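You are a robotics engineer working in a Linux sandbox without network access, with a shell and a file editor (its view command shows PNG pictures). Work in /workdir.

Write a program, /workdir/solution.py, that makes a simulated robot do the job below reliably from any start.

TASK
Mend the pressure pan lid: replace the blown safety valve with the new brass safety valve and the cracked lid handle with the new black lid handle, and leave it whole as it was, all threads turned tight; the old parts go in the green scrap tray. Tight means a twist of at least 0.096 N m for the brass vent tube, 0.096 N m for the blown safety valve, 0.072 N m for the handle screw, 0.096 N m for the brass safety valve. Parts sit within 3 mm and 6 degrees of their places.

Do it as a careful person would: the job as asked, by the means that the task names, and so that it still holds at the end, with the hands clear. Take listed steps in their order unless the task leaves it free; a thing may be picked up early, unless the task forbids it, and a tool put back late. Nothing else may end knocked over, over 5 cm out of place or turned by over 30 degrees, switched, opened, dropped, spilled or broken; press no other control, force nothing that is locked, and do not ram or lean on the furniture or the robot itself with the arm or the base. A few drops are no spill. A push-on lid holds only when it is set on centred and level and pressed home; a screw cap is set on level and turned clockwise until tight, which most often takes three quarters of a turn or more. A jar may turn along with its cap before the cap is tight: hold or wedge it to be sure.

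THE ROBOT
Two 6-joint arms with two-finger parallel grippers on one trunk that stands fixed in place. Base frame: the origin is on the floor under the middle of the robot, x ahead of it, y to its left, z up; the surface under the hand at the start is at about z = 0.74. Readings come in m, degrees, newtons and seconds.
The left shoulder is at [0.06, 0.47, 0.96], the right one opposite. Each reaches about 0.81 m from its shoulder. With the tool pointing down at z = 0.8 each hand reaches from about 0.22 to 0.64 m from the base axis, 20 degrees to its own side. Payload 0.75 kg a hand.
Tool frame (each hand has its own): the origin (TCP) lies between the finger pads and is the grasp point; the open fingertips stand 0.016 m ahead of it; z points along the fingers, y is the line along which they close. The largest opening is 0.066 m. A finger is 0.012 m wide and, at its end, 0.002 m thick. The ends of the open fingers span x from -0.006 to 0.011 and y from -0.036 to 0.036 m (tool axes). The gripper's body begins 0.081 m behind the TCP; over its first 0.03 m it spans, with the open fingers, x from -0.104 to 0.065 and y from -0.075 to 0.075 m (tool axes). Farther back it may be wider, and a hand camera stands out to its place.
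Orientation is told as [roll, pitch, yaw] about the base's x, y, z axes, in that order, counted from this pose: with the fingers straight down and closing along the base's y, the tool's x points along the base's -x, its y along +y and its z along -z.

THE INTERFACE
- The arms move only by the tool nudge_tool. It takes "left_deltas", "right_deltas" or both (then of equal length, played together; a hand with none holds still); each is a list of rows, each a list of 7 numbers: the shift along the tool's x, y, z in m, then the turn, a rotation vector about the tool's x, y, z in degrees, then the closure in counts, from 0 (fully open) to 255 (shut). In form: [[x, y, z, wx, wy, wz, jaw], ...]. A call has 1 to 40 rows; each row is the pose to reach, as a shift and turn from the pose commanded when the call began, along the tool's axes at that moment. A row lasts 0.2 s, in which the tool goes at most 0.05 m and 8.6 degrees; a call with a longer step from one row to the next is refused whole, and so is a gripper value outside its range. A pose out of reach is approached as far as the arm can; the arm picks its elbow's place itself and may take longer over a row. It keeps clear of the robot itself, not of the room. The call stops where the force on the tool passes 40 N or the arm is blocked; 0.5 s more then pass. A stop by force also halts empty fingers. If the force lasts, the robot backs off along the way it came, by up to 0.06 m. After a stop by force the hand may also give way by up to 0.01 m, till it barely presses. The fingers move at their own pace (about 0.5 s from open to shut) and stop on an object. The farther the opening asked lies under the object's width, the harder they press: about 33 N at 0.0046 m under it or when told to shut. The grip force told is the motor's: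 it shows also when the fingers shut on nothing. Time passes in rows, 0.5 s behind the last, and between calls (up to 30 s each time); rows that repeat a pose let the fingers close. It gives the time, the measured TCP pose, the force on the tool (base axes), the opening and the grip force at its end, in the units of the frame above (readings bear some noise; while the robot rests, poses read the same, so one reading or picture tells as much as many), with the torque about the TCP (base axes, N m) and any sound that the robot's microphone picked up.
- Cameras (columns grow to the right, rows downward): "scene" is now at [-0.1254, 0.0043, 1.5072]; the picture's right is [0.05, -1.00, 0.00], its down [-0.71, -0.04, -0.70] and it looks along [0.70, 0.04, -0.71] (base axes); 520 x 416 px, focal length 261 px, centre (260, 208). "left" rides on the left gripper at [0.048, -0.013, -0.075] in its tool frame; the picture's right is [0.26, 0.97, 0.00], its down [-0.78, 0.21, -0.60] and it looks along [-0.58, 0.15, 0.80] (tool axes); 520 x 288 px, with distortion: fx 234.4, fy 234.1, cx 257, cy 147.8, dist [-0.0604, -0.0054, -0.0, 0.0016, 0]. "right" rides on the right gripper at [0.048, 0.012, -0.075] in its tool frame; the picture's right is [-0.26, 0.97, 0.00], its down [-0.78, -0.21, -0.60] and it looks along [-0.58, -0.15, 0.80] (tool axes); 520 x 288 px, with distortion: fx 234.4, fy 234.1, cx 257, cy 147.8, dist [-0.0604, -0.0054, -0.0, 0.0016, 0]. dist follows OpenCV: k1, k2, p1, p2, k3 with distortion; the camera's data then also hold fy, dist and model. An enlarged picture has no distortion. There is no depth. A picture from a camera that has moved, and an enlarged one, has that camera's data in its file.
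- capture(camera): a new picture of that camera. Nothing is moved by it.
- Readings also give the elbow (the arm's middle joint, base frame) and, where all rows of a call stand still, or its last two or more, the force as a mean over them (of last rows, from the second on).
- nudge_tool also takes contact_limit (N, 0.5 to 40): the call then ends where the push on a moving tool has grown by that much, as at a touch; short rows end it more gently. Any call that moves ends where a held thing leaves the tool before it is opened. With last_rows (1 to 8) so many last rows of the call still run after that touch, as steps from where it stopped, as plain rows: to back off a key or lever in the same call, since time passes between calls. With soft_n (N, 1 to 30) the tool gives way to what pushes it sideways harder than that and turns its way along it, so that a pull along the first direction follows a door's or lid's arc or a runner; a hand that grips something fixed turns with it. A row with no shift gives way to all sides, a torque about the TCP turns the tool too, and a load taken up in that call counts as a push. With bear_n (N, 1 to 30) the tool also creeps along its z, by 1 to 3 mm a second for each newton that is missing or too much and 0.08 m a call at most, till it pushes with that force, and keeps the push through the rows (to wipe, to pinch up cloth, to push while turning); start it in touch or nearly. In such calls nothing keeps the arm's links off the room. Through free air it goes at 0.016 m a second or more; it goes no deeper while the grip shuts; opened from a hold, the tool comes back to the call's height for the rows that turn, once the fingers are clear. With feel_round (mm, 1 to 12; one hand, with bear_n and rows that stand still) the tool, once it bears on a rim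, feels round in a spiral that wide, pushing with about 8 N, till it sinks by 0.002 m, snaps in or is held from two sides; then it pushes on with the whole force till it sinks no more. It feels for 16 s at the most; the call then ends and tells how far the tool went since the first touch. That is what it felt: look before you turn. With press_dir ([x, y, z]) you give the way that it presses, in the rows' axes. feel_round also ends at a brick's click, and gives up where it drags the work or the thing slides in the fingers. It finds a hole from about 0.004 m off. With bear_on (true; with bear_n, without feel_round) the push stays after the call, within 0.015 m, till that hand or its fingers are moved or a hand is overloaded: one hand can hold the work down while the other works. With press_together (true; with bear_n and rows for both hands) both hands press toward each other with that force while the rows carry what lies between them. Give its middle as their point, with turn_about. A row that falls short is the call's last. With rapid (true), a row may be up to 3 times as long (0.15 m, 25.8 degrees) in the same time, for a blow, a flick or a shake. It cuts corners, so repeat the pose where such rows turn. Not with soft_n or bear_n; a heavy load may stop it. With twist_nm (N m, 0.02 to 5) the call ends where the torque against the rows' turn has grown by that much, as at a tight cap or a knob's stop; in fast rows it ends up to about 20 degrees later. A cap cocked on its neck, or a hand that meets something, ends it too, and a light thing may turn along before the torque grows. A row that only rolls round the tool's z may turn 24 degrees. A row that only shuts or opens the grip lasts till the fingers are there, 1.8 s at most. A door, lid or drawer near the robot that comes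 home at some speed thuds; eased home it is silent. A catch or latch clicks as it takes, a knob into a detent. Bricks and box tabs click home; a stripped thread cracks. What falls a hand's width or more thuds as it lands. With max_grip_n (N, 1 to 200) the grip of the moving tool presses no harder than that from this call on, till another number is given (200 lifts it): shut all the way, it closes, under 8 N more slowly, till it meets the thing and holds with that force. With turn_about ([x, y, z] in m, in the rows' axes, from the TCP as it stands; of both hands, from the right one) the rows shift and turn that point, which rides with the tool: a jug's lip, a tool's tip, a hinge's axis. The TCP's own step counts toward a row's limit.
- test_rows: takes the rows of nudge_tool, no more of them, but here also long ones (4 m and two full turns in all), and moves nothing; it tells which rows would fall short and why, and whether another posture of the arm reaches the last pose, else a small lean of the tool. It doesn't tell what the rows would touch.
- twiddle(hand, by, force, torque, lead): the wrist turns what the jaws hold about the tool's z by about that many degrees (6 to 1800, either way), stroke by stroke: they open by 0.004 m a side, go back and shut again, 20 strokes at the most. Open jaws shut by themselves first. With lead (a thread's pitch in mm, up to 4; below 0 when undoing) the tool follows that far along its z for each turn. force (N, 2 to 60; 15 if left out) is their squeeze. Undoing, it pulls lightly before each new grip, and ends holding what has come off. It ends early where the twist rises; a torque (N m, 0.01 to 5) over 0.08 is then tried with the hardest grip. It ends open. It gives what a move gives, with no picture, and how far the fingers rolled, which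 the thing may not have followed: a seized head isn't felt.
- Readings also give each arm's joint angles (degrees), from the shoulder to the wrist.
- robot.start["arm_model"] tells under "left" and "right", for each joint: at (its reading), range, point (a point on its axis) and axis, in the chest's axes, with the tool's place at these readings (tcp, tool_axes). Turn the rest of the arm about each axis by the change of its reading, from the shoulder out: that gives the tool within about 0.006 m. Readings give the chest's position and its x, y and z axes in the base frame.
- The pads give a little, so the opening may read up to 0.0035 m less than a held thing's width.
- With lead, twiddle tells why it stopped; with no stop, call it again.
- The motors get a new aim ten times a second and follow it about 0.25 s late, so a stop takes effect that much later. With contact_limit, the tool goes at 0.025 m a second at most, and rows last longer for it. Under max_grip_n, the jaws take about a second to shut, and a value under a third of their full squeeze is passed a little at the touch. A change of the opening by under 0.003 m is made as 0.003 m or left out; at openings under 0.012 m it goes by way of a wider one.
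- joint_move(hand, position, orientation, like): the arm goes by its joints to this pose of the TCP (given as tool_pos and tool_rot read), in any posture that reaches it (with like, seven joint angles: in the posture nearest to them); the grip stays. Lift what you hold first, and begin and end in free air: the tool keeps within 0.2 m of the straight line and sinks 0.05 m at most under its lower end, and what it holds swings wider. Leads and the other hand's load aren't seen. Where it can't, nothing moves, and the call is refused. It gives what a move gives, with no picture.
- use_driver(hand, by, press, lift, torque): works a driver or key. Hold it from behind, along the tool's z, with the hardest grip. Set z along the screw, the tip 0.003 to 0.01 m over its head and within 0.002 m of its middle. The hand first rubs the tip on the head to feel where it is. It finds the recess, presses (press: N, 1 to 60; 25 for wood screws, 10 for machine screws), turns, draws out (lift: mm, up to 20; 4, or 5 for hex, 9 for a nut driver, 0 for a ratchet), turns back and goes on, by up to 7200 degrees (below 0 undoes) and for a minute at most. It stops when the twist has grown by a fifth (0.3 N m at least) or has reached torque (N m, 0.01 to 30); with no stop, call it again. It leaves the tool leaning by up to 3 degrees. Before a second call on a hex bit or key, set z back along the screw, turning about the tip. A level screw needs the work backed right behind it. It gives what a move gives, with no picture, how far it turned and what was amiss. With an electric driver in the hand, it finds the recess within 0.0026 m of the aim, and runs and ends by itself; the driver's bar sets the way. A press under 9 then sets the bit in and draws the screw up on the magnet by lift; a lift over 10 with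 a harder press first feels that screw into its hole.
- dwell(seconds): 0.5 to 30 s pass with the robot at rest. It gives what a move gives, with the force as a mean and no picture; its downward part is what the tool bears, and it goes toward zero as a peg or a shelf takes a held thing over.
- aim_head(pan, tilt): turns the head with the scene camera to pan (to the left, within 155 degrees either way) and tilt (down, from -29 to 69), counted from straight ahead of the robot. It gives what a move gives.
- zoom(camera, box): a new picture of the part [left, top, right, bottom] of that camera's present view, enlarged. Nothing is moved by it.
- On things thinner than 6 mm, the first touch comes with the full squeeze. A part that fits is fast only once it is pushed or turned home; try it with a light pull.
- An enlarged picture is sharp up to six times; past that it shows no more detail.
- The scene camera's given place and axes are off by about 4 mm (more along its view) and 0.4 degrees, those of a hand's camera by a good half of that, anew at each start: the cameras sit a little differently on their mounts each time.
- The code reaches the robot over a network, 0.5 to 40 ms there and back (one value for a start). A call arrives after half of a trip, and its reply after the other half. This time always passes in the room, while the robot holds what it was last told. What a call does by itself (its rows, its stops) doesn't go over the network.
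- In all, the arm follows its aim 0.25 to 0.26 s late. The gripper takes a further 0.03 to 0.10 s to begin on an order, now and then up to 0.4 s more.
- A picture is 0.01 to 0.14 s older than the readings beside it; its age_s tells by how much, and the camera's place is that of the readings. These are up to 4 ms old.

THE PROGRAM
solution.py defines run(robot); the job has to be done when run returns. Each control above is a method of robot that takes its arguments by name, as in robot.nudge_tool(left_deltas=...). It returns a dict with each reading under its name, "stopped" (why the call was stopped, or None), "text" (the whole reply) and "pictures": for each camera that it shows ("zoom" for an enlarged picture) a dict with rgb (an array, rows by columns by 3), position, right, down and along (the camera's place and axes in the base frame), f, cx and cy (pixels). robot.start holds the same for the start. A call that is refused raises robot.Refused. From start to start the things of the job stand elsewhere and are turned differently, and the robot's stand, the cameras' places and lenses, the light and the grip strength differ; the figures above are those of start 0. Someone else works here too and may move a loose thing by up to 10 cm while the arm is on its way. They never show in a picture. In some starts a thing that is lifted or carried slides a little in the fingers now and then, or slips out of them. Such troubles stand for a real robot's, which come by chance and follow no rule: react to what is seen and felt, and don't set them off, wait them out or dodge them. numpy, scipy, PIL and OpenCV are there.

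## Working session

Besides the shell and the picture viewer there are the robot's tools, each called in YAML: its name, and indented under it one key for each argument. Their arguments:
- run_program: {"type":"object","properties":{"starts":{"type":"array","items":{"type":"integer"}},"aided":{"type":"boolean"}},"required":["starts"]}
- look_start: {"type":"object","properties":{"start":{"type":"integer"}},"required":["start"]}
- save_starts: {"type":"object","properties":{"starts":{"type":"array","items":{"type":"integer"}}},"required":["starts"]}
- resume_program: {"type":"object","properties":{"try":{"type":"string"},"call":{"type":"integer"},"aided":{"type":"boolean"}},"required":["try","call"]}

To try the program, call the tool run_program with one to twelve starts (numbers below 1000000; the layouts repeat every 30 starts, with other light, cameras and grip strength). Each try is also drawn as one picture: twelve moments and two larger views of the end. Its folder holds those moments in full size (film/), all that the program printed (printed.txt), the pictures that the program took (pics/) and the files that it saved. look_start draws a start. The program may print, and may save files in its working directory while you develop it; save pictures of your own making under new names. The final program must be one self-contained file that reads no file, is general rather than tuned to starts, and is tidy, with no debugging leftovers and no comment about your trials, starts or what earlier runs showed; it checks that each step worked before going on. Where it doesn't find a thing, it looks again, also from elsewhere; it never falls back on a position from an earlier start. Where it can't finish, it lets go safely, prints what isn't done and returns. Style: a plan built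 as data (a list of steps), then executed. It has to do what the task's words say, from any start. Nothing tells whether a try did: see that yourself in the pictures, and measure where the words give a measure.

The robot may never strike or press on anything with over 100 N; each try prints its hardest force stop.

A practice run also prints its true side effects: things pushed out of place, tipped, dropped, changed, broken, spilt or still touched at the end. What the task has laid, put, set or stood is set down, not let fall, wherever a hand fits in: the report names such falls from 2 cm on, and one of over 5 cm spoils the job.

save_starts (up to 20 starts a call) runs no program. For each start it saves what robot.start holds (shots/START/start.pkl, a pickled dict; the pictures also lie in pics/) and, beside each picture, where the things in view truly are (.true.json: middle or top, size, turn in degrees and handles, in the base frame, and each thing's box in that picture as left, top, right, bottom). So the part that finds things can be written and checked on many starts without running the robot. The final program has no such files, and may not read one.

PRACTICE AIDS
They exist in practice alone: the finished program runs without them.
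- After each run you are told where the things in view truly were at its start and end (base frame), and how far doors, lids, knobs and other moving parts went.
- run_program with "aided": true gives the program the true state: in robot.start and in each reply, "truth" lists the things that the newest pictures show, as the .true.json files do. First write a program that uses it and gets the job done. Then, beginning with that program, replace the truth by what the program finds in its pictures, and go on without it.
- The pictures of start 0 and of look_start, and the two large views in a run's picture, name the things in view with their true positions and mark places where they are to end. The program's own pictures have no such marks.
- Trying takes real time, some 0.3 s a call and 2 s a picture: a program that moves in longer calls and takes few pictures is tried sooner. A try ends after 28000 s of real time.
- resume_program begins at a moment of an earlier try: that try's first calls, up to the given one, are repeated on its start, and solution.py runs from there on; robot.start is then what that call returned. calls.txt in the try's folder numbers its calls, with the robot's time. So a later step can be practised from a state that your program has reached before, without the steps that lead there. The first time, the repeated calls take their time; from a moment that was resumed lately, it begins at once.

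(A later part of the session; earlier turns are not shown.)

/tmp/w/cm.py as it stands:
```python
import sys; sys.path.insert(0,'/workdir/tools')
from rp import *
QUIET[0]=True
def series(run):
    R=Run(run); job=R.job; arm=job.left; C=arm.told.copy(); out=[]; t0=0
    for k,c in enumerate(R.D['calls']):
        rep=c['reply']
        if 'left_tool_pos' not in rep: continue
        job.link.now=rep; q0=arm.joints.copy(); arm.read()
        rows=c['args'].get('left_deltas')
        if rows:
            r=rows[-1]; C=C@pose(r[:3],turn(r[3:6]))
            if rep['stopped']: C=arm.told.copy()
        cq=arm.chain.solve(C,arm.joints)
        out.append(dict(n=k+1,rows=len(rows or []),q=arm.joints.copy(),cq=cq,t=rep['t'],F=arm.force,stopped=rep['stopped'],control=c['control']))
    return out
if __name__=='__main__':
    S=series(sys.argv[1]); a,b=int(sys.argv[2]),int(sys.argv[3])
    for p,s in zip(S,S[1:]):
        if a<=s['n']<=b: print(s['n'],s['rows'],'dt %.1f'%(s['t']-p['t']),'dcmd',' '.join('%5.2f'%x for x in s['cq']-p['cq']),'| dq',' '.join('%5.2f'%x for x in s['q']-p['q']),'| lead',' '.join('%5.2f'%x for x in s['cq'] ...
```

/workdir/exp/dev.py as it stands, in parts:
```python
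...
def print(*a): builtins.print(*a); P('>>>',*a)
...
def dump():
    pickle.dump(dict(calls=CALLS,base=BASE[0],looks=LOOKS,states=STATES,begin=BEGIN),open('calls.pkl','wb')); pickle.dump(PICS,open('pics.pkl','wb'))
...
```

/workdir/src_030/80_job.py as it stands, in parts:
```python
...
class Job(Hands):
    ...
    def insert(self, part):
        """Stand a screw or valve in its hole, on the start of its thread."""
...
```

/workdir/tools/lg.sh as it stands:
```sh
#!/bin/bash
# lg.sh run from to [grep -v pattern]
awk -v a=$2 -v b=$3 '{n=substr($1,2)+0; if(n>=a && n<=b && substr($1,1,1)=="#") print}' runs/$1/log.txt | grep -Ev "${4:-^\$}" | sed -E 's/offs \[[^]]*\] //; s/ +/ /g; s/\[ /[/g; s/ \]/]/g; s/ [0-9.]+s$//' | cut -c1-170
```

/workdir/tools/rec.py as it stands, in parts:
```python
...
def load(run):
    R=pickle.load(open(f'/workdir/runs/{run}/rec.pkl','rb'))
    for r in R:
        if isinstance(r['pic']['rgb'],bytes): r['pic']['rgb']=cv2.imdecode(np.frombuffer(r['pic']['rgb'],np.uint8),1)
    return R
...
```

```bash
cd /workdir; cat > /tmp/w/cm3.py <<'EOF'
import sys; sys.path.insert(0,'/tmp/w')
from cm import *
ALL={}
for run in sorted(glob.glob('/workdir/runs/030_*')):
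    name=os.path.basename(run); ALL[name]=series(name); print(name,len(ALL[name]),flush=True)
pickle.dump(ALL,open('/tmp/w/series.pkl','wb'))
EOF
python3 /tmp/w/cm3.py >/dev/null; cat > /tmp/w/cm4.py <<'EOF'
import pickle,numpy as np
np.set_printoptions(precision=2,suppress=True,linewidth=200)
ALL=pickle.load(open('/tmp/w/series.pkl','rb'))
# runs of small free moves
seqs=[]
for name,S in ALL.items():
    S=[s for s in S if s['rows'] and s['cq'] is not None]; cur=[]
    for p,s in zip(S,S[1:]):
        d=s['cq']-p['cq']
        if np.abs(d).max()<2.5 and not s['stopped'] and abs(s['F'][2])<6 and s['n']-p['n']<4: cur.append(dict(s,d=d,dq=s['q']-p['q'],lead=s['cq']-s['q'],pl=p['cq']-p['q'],run=name))
        else:
            if len(cur)>=6: seqs.append(cur)
            cur=[]
print(len(seqs),sum(map(len,seqs)))
pickle.dump(seqs,open('/tmp/w/seqs.pkl','wb'))
for j in (3,4,5):
    print('joint',j,'variogram',[round(float(1.4826*np.median(np.abs(np.concatenate([np.array([s['lead'][j] for s in q])[k:]-np.array([s['lead'][j] for s in q])[:-k] for q in seqs])))/2**.5),3) for k in (1,2,3,4,5)])
    rows=[(s['d'][j],s['lead'][j]-np.median([x['lead'][j] for x in q if x is not s]),s['lead'][j]-s['pl'][j],np.abs(s['d']).max()) for q in seqs for s in q]
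    rows=np.array(rows)
    for lo,hi in zip((-3,-1,-.5,-.3,-.2,-.1,-.03,.03,.1,.2,.3,.5,1),(-1,-.5,-.3,-.2,-.1,-.03,.03,.1,.2,.3,.5,1,3)):
        m=(rows[:,0]>lo)&(rows[:,0]<=hi); r=rows[m]
        if len(r): print('  dcmd %5.2f..%5.2f n %4d lead med %.2f sd %.2f  q10/90'%(lo,hi,len(r),np.median(r[:,1]),1.4826*np.median(np.abs(r[:,1]-np.median(r[:,1])))),np.quantile(r[:,1],[.03,.1,.9,.97]))
EOF
python3 /tmp/w/cm4.py
```

```text
386 4322
joint 3 variogram [0.121, 0.139, 0.149, 0.151, 0.155]
  dcmd -3.00..-1.00 n    8 lead med -0.09 sd 0.13  q10/90 [-0.69 -0.38  0.21  0.28]
  dcmd -1.00..-0.50 n   63 lead med -0.26 sd 0.22  q10/90 [-0.71 -0.56 -0.01  0.21]
  dcmd -0.50..-0.30 n  229 lead med -0.15 sd 0.15  q10/90 [-0.53 -0.35  0.08  0.18]
  dcmd -0.30..-0.20 n  344 lead med -0.14 sd 0.14  q10/90 [-0.45 -0.32  0.05  0.11]
  dcmd -0.20..-0.10 n  601 lead med -0.08 sd 0.14  q10/90 [-0.35 -0.26  0.09  0.14]
  dcmd -0.10..-0.03 n  524 lead med -0.03 sd 0.11  q10/90 [-0.25 -0.17  0.12  0.22]
  dcmd -0.03.. 0.03 n  756 lead med -0.00 sd 0.09  q10/90 [-0.21 -0.12  0.13  0.22]
  dcmd  0.03.. 0.10 n  507 lead med 0.03 sd 0.11  q10/90 [-0.2  -0.11  0.18  0.28]
  dcmd  0.10.. 0.20 n  599 lead med 0.10 sd 0.14  q10/90 [-0.17 -0.08  0.28  0.4 ]
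  dcmd  0.20.. 0.30 n  378 lead med 0.15 sd 0.13  q10/90 [-0.15 -0.03  0.34  0.42]
  dcmd  0.30.. 0.50 n  243 lead med 0.17 sd 0.19  q10/90 [-0.18 -0.08  0.4   0.51]
  dcmd  0.50.. 1.00 n   64 lead med 0.17 sd 0.18  q10/90 [-0.11 -0.02  0.43  0.58]
  dcmd  1.00.. 3.00 n    6 lead med 0.15 sd 0.08  q10/90 [-0.05 -0.    0.31  0.41]
joint 4 variogram [0.187, 0.235, 0.228, 0.228, 0.229]
  dcmd -3.00..-1.00 n  132 lead med -0.11 sd 0.27  q10/90 [-0.54 -0.44  0.21  0.41]
  dcmd -1.00..-0.50 n  296 lead med -0.21 sd 0.27  q10/90 [-0.64 -0.53  0.11  0.23]
  dcmd -0.50..-0.30 n  487 lead med -0.17 sd 0.23  q10/90 [-0.63 -0.47  0.09  0.24]
  dcmd -0.30..-0.20 n  348 lead med -0.18 sd 0.21  q10/90 [-0.61 -0.45  0.08  0.19]
  dcmd -0.20..-0.10 n  557 lead med -0.05 sd 0.21  q10/90 [-0.46 -0.35  0.2   0.34]
  dcmd -0.10..-0.03 n  288 lead med -0.02 sd 0.17  q10/90 [-0.36 -0.24  0.19  0.29]
  dcmd -0.03.. 0.03 n  477 lead med -0.00 sd 0.15  q10/90 [-0.38 -0.23  0.19  0.32]
  dcmd  0.03.. 0.10 n  251 lead med 0.05 sd 0.15  q10/90 [-0.28 -0.14  0.25  0.32]
  dcmd  0.10.. 0.20 n  580 lead med 0.10 sd 0.18  q10/90 [-0.27 -0.14  0.36  0.5 ]
  dcmd  0.20.. 0.30 n  320 lead med 0.19 sd 0.20  q10/90 [-0.2  -0.11  0.46  0.58]
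  dcmd  0.30.. 0.50 n  408 lead med 0.19 sd 0.22  q10/90 [-0.28 -0.1   0.47  0.55]
  dcmd  0.50.. 1.00 n  130 lead med 0.22 sd 0.23  q10/90 [-0.23 -0.14  0.49  0.68]
  dcmd  1.00.. 3.00 n   48 lead med 0.16 sd 0.32  q10/90 [-0.35 -0.18  0.58  0.63]
joint 5 variogram [0.114, 0.122, 0.134, 0.144, 0.154]
  dcmd -3.00..-1.00 n   21 lead med -0.13 sd 0.25  q10/90 [-0.73 -0.44  0.08  0.12]
  dcmd -1.00..-0.50 n  114 lead med -0.14 sd 0.24  q10/90 [-0.62 -0.5   0.06  0.18]
  dcmd -0.50..-0.30 n  282 lead med -0.16 sd 0.22  q10/90 [-0.55 -0.46  0.12  0.19]
  dcmd -0.30..-0.20 n  244 lead med -0.16 sd 0.20  q10/90 [-0.55 -0.42  0.06  0.17]
  dcmd -0.20..-0.10 n  395 lead med -0.04 sd 0.15  q10/90 [-0.4  -0.24  0.17  0.23]
  dcmd -0.10..-0.03 n  657 lead med -0.02 sd 0.12  q10/90 [-0.27 -0.18  0.15  0.26]
  dcmd -0.03.. 0.03 n 1030 lead med 0.00 sd 0.10  q10/90 [-0.29 -0.17  0.15  0.24]
  dcmd  0.03.. 0.10 n  602 lead med 0.02 sd 0.11  q10/90 [-0.25 -0.15  0.18  0.28]
  dcmd  0.10.. 0.20 n  410 lead med 0.04 sd 0.16  q10/90 [-0.31 -0.18  0.25  0.38]
  dcmd  0.20.. 0.30 n  222 lead med 0.15 sd 0.18  q10/90 [-0.22 -0.08  0.4   0.48]
  dcmd  0.30.. 0.50 n  239 lead med 0.17 sd 0.20  q10/90 [-0.19 -0.06  0.46  0.58]
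  dcmd  0.50.. 1.00 n   87 lead med 0.18 sd 0.23  q10/90 [-0.19 -0.07  0.52  0.63]
  dcmd  1.00.. 3.00 n   19 lead med 0.25 sd 0.37  q10/90 [-0.36 -0.1   0.63  0.95]
```

```bash
cd /workdir; cat > /tmp/w/cm5.py <<'EOF'
import pickle,numpy as np
np.set_printoptions(precision=2,suppress=True,linewidth=200)
seqs=pickle.load(open('/tmp/w/seqs.pkl','rb'))
rows=[]
for q in seqs:
    if len(q)<9: continue
    for i,s in enumerate(q):
        if s['d'][1]>0.8 and s['dq'][1]>0.25 and np.abs(s['d'][[3,4]]).max()<0.25 and s['F'][2]<3:
            bias=np.array([np.median([x['lead'][j]-0.18*np.clip(x['d'][j]/0.25,-1,1) for x in q if x is not s]) for j in range(6)])
            want=s['cq']-(s['q']-s['dq'])-bias   # command relative to the old position
            rows.append(np.r_[want,s['dq']])
rows=np.array(rows); print(len(rows))
for j in (0,2,3,4,5):
    w,d=rows[:,j],rows[:,6+j]; print(j,'want sd',w.std().round(2),'dq mean %.2f sd %.2f'%(d.mean(),d.std()),'slope',np.polyfit(w,d,1),'resid',(d-np.polyval(np.polyfit(w,d,1),w)).std().round(2), np.quantile(d,[.05,.25,.5,.75,.95]))
print(np.corrcoef(rows[:,6:].T))
# pure holds
rows=np.array([s['dq'] for q in seqs for s in q if np.abs(s['d']).max()<0.02]); print('holds',len(rows),rows.std(0))
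EOF
python3 /tmp/w/cm5.py
```

```text
73
0 want sd 0.04 dq mean 0.01 sd 0.04 slope [0.11 0.01] resid 0.04 [-0.05 -0.02  0.    0.02  0.08]
2 want sd 0.12 dq mean 0.02 sd 0.10 slope [0.41 0.02] resid 0.09 [-0.12 -0.03  0.02  0.06  0.19]
3 want sd 0.13 dq mean 0.01 sd 0.15 slope [0.78 0.01] resid 0.1 [-0.21 -0.07  0.02  0.1   0.24]
4 want sd 0.13 dq mean -0.07 sd 0.20 slope [ 0.8  -0.07] resid 0.16 [-0.4  -0.2  -0.06  0.06  0.19]
5 want sd 0.17 dq mean -0.01 sd 0.18 slope [ 0.59 -0.02] resid 0.15 [-0.28 -0.09 -0.02  0.08  0.22]
[[ 1.   -0.01  0.12 -0.24 -0.23  0.38]
 [-0.01  1.    0.    0.11 -0.01 -0.18]
 [ 0.12  0.    1.   -0.01 -0.48 -0.02]
 [-0.24  0.11 -0.01  1.    0.11 -0.54]
 [-0.23 -0.01 -0.48  0.11  1.   -0.17]
 [ 0.38 -0.18 -0.02 -0.54 -0.17  1.  ]]
holds 172 [0.03 0.06 0.1  0.1  0.15 0.12]
```

```bash
cd /workdir; python3 /tmp/w/tr.py 030_start33 884 900 'inner screw' | cut -c1-130; echo; python3 /tmp/w/tr.py 030_start33 944 958 'outer screw'| cut -c1-130; echo;  python3 /tmp/w/tr.py 030_start34 1146 1166 'outer screw'| cut -c1-130; tools/lg.sh 030_start34 1146 1168 'settle|line_up'
```

```text
885 look rad 0.4 tan -0.7 z 3.9 | at mouth rad -0.9 tilt -0.5 -0.2 q 50.56 36.34 81.65 -0.37 61.60 144.49 Fz -1
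886 rows3 rad 0.7 tan -0.5 z 3.8 | at mouth rad -0.5 tilt -0.7 -0.3 q 50.55 36.31 81.72 -0.40 61.42 144.79 Fz -0
887 rows3 rad 1.1 tan -0.4 z 3.9 | at mouth rad -0.2 tilt -0.7 -0.4 q 50.58 36.32 81.69 -0.50 61.38 144.87 Fz 0
888 rows3 rad 3.1 tan 0.6 z 3.1 | at mouth rad 2.1 tilt -1.3 -0.5 q 50.55 36.33 81.86 -0.70 60.60 144.84 Fz -2
889 rows3 rad 1.3 tan 0.4 z 3.1 | at mouth rad 0.3 tilt -1.0 -0.5 q 50.58 36.26 81.97 -0.71 60.91 144.87 Fz -2
890 rows3 rad 0.5 tan -0.5 z 3.0 | at mouth rad -0.5 tilt -0.6 -0.3 q 50.56 36.34 81.85 -0.41 61.27 145.10 Fz -1
891 rows3 rad 1.2 tan -0.3 z 3.2 | at mouth rad 0.1 tilt -0.9 -0.3 q 50.55 36.25 81.98 -0.46 60.95 144.72 Fz 0
892 rows5 rad 0.5 tan -0.5 z -0.5 | at mouth rad 0.6 tilt -0.5 -0.1 q 50.48 36.75 81.84 -0.22 60.97 144.54 Fz 2
893 rows4 rad -0.9 tan -0.5 z -1.8 | at mouth rad -0.3 tilt -0.2 -0.1 q 50.49 36.88 81.88 -0.23 61.17 144.55 Fz 2
894 rows6 rad -0.8 tan -0.9 z -10.1 | at mouth rad 2.9 tilt -0.1 0.0 q 50.46 37.79 81.97 -0.04 60.28 144.43 Fz 5
895 rows4 rad -0.5 tan -1.1 z -10.2 | at mouth rad 3.2 tilt -0.1 0.2 q 50.42 37.84 81.90 0.12 60.28 144.21 Fz 2
896 rows4 rad 0.4 tan -1.0 z -10.0 | at mouth rad 4.0 tilt -0.2 0.2 q 50.41 37.87 81.81 0.09 60.21 144.22 Fz 4
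897 rows3 rad -0.9 tan -1.2 z -10.0 | at mouth rad 2.8 tilt 0.1 0.3 q 50.38 37.89 81.76 0.24 60.57 144.01 Fz -0
898 rows2 rad -0.6 tan -0.8 z -9.8 | at mouth rad 2.9 tilt 0.1 0.2 q 50.37 37.86 81.77 0.14 60.53 144.45 Fz -1
899 rows9 rad -0.8 tan -0.6 z 10.5 | at mouth rad -4.2 tilt -0.4 0.2 q 50.35 35.57 81.65 0.13 62.44 144.34 Fz -4

944 look rad -0.1 tan -0.8 z 2.6 | at mouth rad -0.9 tilt -0.9 0.2 q 51.37 39.31 76.43 1.09 63.55 145.03 Fz -1
945 rows3 rad -0.4 tan -0.3 z 2.5 | at mouth rad -1.2 tilt -0.8 0.1 q 51.34 39.31 76.43 1.02 63.63 145.34 Fz -1
946 rows3 rad 1.3 tan 1.9 z 2.4 | at mouth rad 0.5 tilt -1.2 -0.4 q 51.33 39.29 76.49 0.44 63.11 145.49 Fz 0
947 rows3 rad 1.4 tan 0.7 z 2.7 | at mouth rad 0.5 tilt -1.3 -0.2 q 51.34 39.25 76.53 0.75 63.06 145.46 Fz -2
948 rows3 rad 1.6 tan 0.6 z 2.7 | at mouth rad 0.7 tilt -1.3 -0.2 q 51.36 39.27 76.47 0.75 63.09 145.47 Fz 0
949 rows3 rad 0.6 tan -2.4 z 2.7 | at mouth rad -0.3 tilt -1.1 0.6 q 51.37 39.27 76.48 1.53 63.32 144.63 Fz -2
950 rows3 rad 0.6 tan -0.1 z 2.8 | at mouth rad -0.3 tilt -1.1 0.1 q 51.34 39.28 76.43 0.97 63.37 145.06 Fz -1
951 rows5 rad -1.8 tan -0.0 z -3.2 | at mouth rad -0.7 tilt -0.3 0.1 q 51.33 39.91 76.50 0.95 63.40 145.05 Fz 2
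952 rows5 rad -2.0 tan -0.2 z -9.7 | at mouth rad 1.3 tilt -0.1 0.1 q 51.33 40.66 76.45 1.02 62.98 145.01 Fz 7
953 rows4 rad -1.5 tan -0.2 z -9.7 | at mouth rad 1.9 tilt -0.2 0.1 q 51.34 40.66 76.45 0.99 62.84 145.04 Fz 2
954 rows4 rad -0.2 tan -0.1 z -9.6 | at mouth rad 3.1 tilt -0.4 0.1 q 51.32 40.72 76.32 1.02 62.69 144.99 Fz 2
955 rows3 rad -0.2 tan 0.2 z -9.6 | at mouth rad 3.1 tilt -0.4 0.1 q 51.29 40.73 76.31 1.02 62.70 145.07 Fz -1
956 rows2 rad -0.0 tan 0.4 z -9.4 | at mouth rad 3.2 tilt -0.5 0.0 q 51.31 40.69 76.32 0.93 62.65 145.13 Fz -2
957 rows9 rad 0.6 tan 1.2 z 9.7 | at mouth rad -2.4 tilt -1.2 -0.1 q 51.27 38.59 76.27 0.77 64.11 145.28 Fz -4

1150 look rad 1.5 tan -1.2 z 4.0 | at mouth rad 0.3 tilt -1.1 1.0 q 53.21 42.81 70.45 4.65 62.19 114.46 Fz -1
1151 rows3 rad 0.3 tan 0.6 z 3.2 | at mouth rad -0.7 tilt -0.8 -0.1 q 53.49 42.79 70.55 3.35 62.28 115.40 Fz -2
1153 look rad 0.0 tan 1.0 z 3.1 | at mouth rad -0.9 tilt -0.2 -0.9 q 53.49 42.79 70.55 3.35 62.28 115.40 Fz -2
1154 rows3 rad -0.3 tan 0.6 z 3.1 | at mouth rad -1.2 tilt -0.1 -0.9 q 53.51 42.79 70.55 3.39 62.37 115.40 Fz -0
1155 rows3 rad 1.7 tan -0.5 z 3.2 | at mouth rad 0.7 tilt -0.6 -0.6 q 53.50 42.79 70.59 3.75 61.84 115.35 Fz -1
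1156 rows3 rad 1.8 tan -0.5 z 3.2 | at mouth rad 0.8 tilt -0.7 -0.6 q 53.52 42.75 70.67 3.71 61.71 115.28 Fz -0
1157 rows3 rad 0.2 tan -0.6 z 3.1 | at mouth rad -0.7 tilt -0.3 -0.5 q 53.49 42.76 70.66 3.81 62.12 115.20 Fz -0
1158 rows3 rad 0.6 tan -0.2 z 3.3 | at mouth rad -0.4 tilt -0.4 -0.7 q 53.52 42.72 70.67 3.61 62.02 115.21 Fz -1
1159 rows5 rad -1.7 tan 0.6 z -3.2 | at mouth rad -0.7 tilt 0.4 -0.7 q 53.44 43.45 70.59 3.57 62.17 115.11 Fz 1
1160 rows5 rad -1.4 tan 0.6 z -9.6 | at mouth rad 1.7 tilt 0.4 -0.8 q 53.49 44.08 70.69 3.48 61.48 115.25 Fz 6
1161 rows4 rad -1.2 tan 0.6 z -9.6 | at mouth rad 1.9 tilt 0.4 -0.8 q 53.49 44.12 70.61 3.48 61.52 115.26 Fz 5
1162 rows4 rad -1.1 tan 0.5 z -9.6 | at mouth rad 2.0 tilt 0.4 -0.8 q 53.50 44.14 70.58 3.48 61.53 115.27 Fz 4
1163 rows3 rad -1.2 tan 0.6 z -9.6 | at mouth rad 2.0 tilt 0.5 -0.9 q 53.53 44.17 70.52 3.37 61.60 115.35 Fz -1
1164 rows2 rad -1.8 tan 0.2 z -9.5 | at mouth rad 1.2 tilt 0.7 -0.8 q 53.53 44.16 70.50 3.47 61.80 115.30 Fz -1
1165 rows9 rad -0.1 tan 0.2 z 11.4 | at mouth rad -3.4 tilt -0.4 -0.9 q 53.56 41.91 70.51 3.34 62.98 115.33 Fz -2
#1150 sight l lid 0.72 n820 w0 [-0.6 -0.1 -0.1 -0. 0.1 -0.1] at 419 121 y-116.4 TRUE 411 111 760 y-116 t0
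#1150 refit l outer screw 0.89 n240 w0 moved [0.1 -0. 0. 0.2 0.9 -0.] on left [3.9 0.1 13.1] y-119 t1 TRUE 368 21 805 y-141 t0
#1153 sight l lid 0.74 n957 w0 [0.3 -0. 0.2 -0. -0.1 0.1] at 419 121 y-116.4 TRUE 411 111 760 y-116 t0
#1153 refit l outer screw 0.87 n237 w0 moved [-0.1 0. -0. -0.1 -1. -0.] on left [3.8 0.1 13.] y-119 t0 TRUE 369 23 805 y-141 t1
#1159 sink 1 left -0.0 xyz [369.8 23.8 788.9] F [-3.6 5.7 0.6]
#1160 plumb off 2.6 F [-4.4 4.9 6.3]
#1162 sink 2 left 3.6 xyz [370.1 23.3 782.5] F [-3.7 5.4 4.2]
#1163 bear 2 xyz [371.7 26.1 797.2] F [0.8 -1.4 -0.7]
#1164 grip l 0.0233 23.8 0.1
#1165 plumb off 2.9 F [8.1 -11. -2.5]
#1167 sight l lid 0.74 n1066 w0 [0.4 -0.4 -0.1 0. 0. -0.5] at 419 120 y-116.8 TRUE 411 111 760 y-116 t0
#1167 refit l outer screw 0.67 n228 w0 moved [-0.3 -3.6 0. 0.6 -0.3 -0.1] on lid [110.2 -3.3 56.8] y119 t0 TRUE 366 23 790 y-81 t17
#1167 >>> Setback in 'stand the outer screw in its hole': the outer screw does not stand in its hole
#1168 bear 0 xyz [372.2 26. 818.8] F [0.3 -0.3 -1.8]
```

```bash
cd /workdir; python3 /tmp/w/ins.py '[23][890]' 'new valve'; tools/lg.sh 030_start48 790 850 'settle|line_up' | head -50
```

```text
029_2 #689 new v q 65 1.1,0.4,16. s-0.7/2 s-0.7/2 => 45.9 -0.1 40.2 t1 T782 t0
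029_3 #801 new v q 135 6.5,-0.3,11.3 s1.0/3 s0.9/3 => 46.5 -0.8 41. t0 T782 t0
029_4 #721 new v q 60 0.2,0.,16.5  p-0.7/-6 s2.9/4 p-1.4/-5 s5.3/5 p3.2/-3 s5.1/5 p-0.3/-4 s4.6/5 p-0.9/-5 s6.4/9 p1.8/-3 s6.2/7 p-1.0/-5 !!>> Setback in 'stand the new valve in its ho
029_4 #957 new v q 65 0.2,0.,16.5 4.9/6 p-1.0/-4 s3.8/4 p-0.1/-5 s4.0/3 p1.7/-5 s5.8/6 p-0.6/-4 s7.3/9 p1.3/4 s7.8/7 p1.2/2 s7.3/8 p0.8/2 !!>>> Setback in 'stand the new valve in its h
029_4 #1193 new v q -61 1.4,-0.,14.7 s3.3/5 p-2.5/-4 s0.3/2 s0.3/2 => 46. 0.1 40.1 t1 T782 t0
029_5 #743 new v q 10 3.6,0.3,16.3 s0.9/1 s-0.1/2 => 45.9 -0. 40.6 t0 T782 t0
029_7 #840 new v q -48  !!>> Setback in 'stand the new valve in its ho
029_7 #888 new v q -58 3.2,-0.,14.5 s3.6/6 p-2.8/-4 s0.2/3 s0.2/3 => 46.1 0.1 40.6 t0 T782 t0
029_9 #748 new v q 130 9.5,-0.1,14.7 3/6 p-1.2/-6 s2.3/7 p-2.7/-5 s2.4/4 p-0.1/-6 s2.7/4 p-2.4/-5 s2.8/7 p-3.2/-5 s2.5/7 p-1.9/-6 s2.4/3 p1.3/-6 s0.2/3 s0.2/3 => 46.4 -0.3 40.8 t1 T782 t0
029_10 #680 new v q -26 0.9,0.3,14.1 s-1.1/1 s-1.1/1 => 41.5 -3.9 41. t2 T785 t0
029_10 #727 new v q 88 2.4,0.2,13.5 s-0.5/6 s-0.5/6 => 45.8 -0.1 40.2 t1 T782 t0
029_16 #761 new v q -40 2.5,0.1,14.5 s-1.0/1 s-1.0/1 => 46.1 0.1 40.5 t0 T782 t0
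030_8 #818 new v q -48 -2.,0.1,14.5 s2.4/5 p-2.1/-4 s3.3/7 p-2.9/-5 s1.8/2 p-2.2/-5 s3.4/5 p-2.0/-4 s2.4/3 p-1.3/-5 s0.1/3 s-0.1/3 => 46. 0.1 40.1 t1 T782 t0
030_16 #758 new v q -42 1.,0.1,14.1 s0.3/4 s0.1/4 => 46. 0. 40.5 t0 T782 t0
030_31 #739 new v q 136 2.2,0.1,16. s3.2/7 p-2.8/-4 s1.2/2 s0.1/1 => 45.9 -0. 40.4 t0 T782 t0
030_32 #653 new v q 67 -0.,0.3,15.9 s0.1/4 s-0.1/4 => 45.8 -0. 40.1 t0 T782 t0
030_33 #660 new v q -49 -1.7,0.2,15.2 s0.2/3 s0.0/3 => 46. 0. 40.4 t1 T782 t0
030_34 #697 new v q 71 2.2,0.1,14.6  p1.1/-5 s3.9/5 p-2.9/-5 s2.8/4 p-0.1/-5 s3.5/6 p-0.2/-5 s6.4/9 p-0.5/-4 s2.3/4 p1.5/-5 s3.6/5 p-1.9/-5 !!>> Setback in 'stand the new valve in its ho
030_34 #863 new v q 88 0.5,0.1,14.2 s0.7/6 s0.5/6 => 45.8 0. 40.2 t0 T782 t0
030_37 #686 new v q 89  !!>> Setback in 'stand the new valve in its ho
030_37 #744 new v q -28 4.1,0.1,16.1 s0.5/3 s0.3/5 => 46. 0. 40.4 t0 T782 t0
030_41 #728 new v q -39 3.6,0.,16.5 s3.1/6 p-1.8/-3 s0.1/8 s-0.1/8 => 46. 0.1 40.4 t0 T782 t0
030_42 #656 new v q 81 4.1,0.3,16.1 s0.3/5 s0.1/5 => 45.7 -0. 40.3 t0 T782 t0
030_48 #660 new v q 57 -0.6,0.7,13.8 s7.4/13 p0.8/5 s9.3/13 p2.5/6 s16.4/20 p9.8/15 s10.5/11 p4.4/6 s23.9/19 p17.1/24 s34.3/32 !!>> Setback in 'stand the new valve in its ho
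030_48 #953 new v q -72 0.1,0.1,15.7 s1.1/3 s0.8/2 => 45.9 0.1 40.2 t1 T782 t0
#793 sight l lid 0.83 n467 w1 [0.9 11.6 -0.1 0. 0. -1.] at 485 92 y-121.0 TRUE 485 85 760 y-120 t0
#793 refit l new valve 0.70 n333 w0 moved [0.2 -0. -0.3 0.6 0.5 -1.2] on left [0.2 0.6 14.2] y14 t1 TRUE 462 61 796 y104 t3
#799 sight l lid 0.59 n596 w0 [0. 7.5 0.8 0.6 0. -0.6] at 489 89 y-122.0 TRUE 493 80 760 y-121 t0
#799 refit l new valve 0.72 n330 w0 moved [0.1 0. -0.2 0.4 -0.2 -1.] on left [0.2 0.6 14.] y12 t0 TRUE 468 56 811 y101 t3
#812 sink 2 left 23.9 xyz [463.1 46.9 796.6] F [6.8 -3.8 19.6]
#813 plumb off 17.1 F [-9.7 9.4 24.1]
#819 sight l lid 0.69 n522 w0 [0.3 1.9 -0.4 0. -0. -0.5] at 491 88 y-122.6 TRUE 493 80 760 y-121 t0
#819 refit l new valve 0.73 n329 w0 moved [-0.1 -0. -0.2 0.6 -1.1 -0.8] on left [0.1 0.6 13.8] y11 t2 TRUE 467 57 804 y100 t4
#825 sight l lid 0.80 n647 w0 [-0.2 0.1 0. -0. -0. -0.3] at 491 88 y-122.9 TRUE 493 80 760 y-121 t0
#825 refit l new valve 0.73 n331 w0 moved [-0.3 0. -0. 0.7 -2. -0.9] on left [-0.2 0.6 13.7] y10 t3 TRUE 466 58 821 y98 t5
#831 sight l lid 0.76 n644 w0 [0.2 -0. 0.2 -0. -0. -0.] at 491 88 y-122.9 TRUE 493 80 760 y-121 t0
#831 refit l new valve 0.71 n326 w0 moved [-0.3 0. 0.2 0.9 -1.7 -0.9] on left [-0.6 0.7 13.8] y8 t3 TRUE 462 62 822 y96 t4
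#841 sink 2 left 34.3 xyz [475.8 42.1 807.] F [19. -12.8 32.8]
#842 STOPPED stopped in row 10 (left hand): the force on the tool passed its limit at 42 N (the readings are from after the stop); the commanded pose is now the measured 
#842 >>> Setback in 'stand the new valve in its hole': the left arm stopped: stopped in row 10 (left hand): the force on the tool passed its limit at 42 N (the readings a
#843 bear 0 xyz [474.8 40.6 815.6] F [7.8 -4.4 -0.7]
#844 plumb off -1.1 F [17.1 -9.3 -4.2]
#845 refit l new valve 0.61 n203 w0 moved [-0.5 0. 0.8 1.7 -1.3 -1.5] on left [-1.1 0.7 14.6] y5 t15 TRUE 486 44 831 y98 t18
#846 grip l 0.0 16.8 32.9
#849 travel l 3 to [319.5 42.9 802.7] miss [0.3 -1.1 -1.8 -0.2 0.2 -0.1]
#849 sink 0 left 0.0 xyz [319.2 44. 804.5] F [-5.5 4.4 1.8]
```

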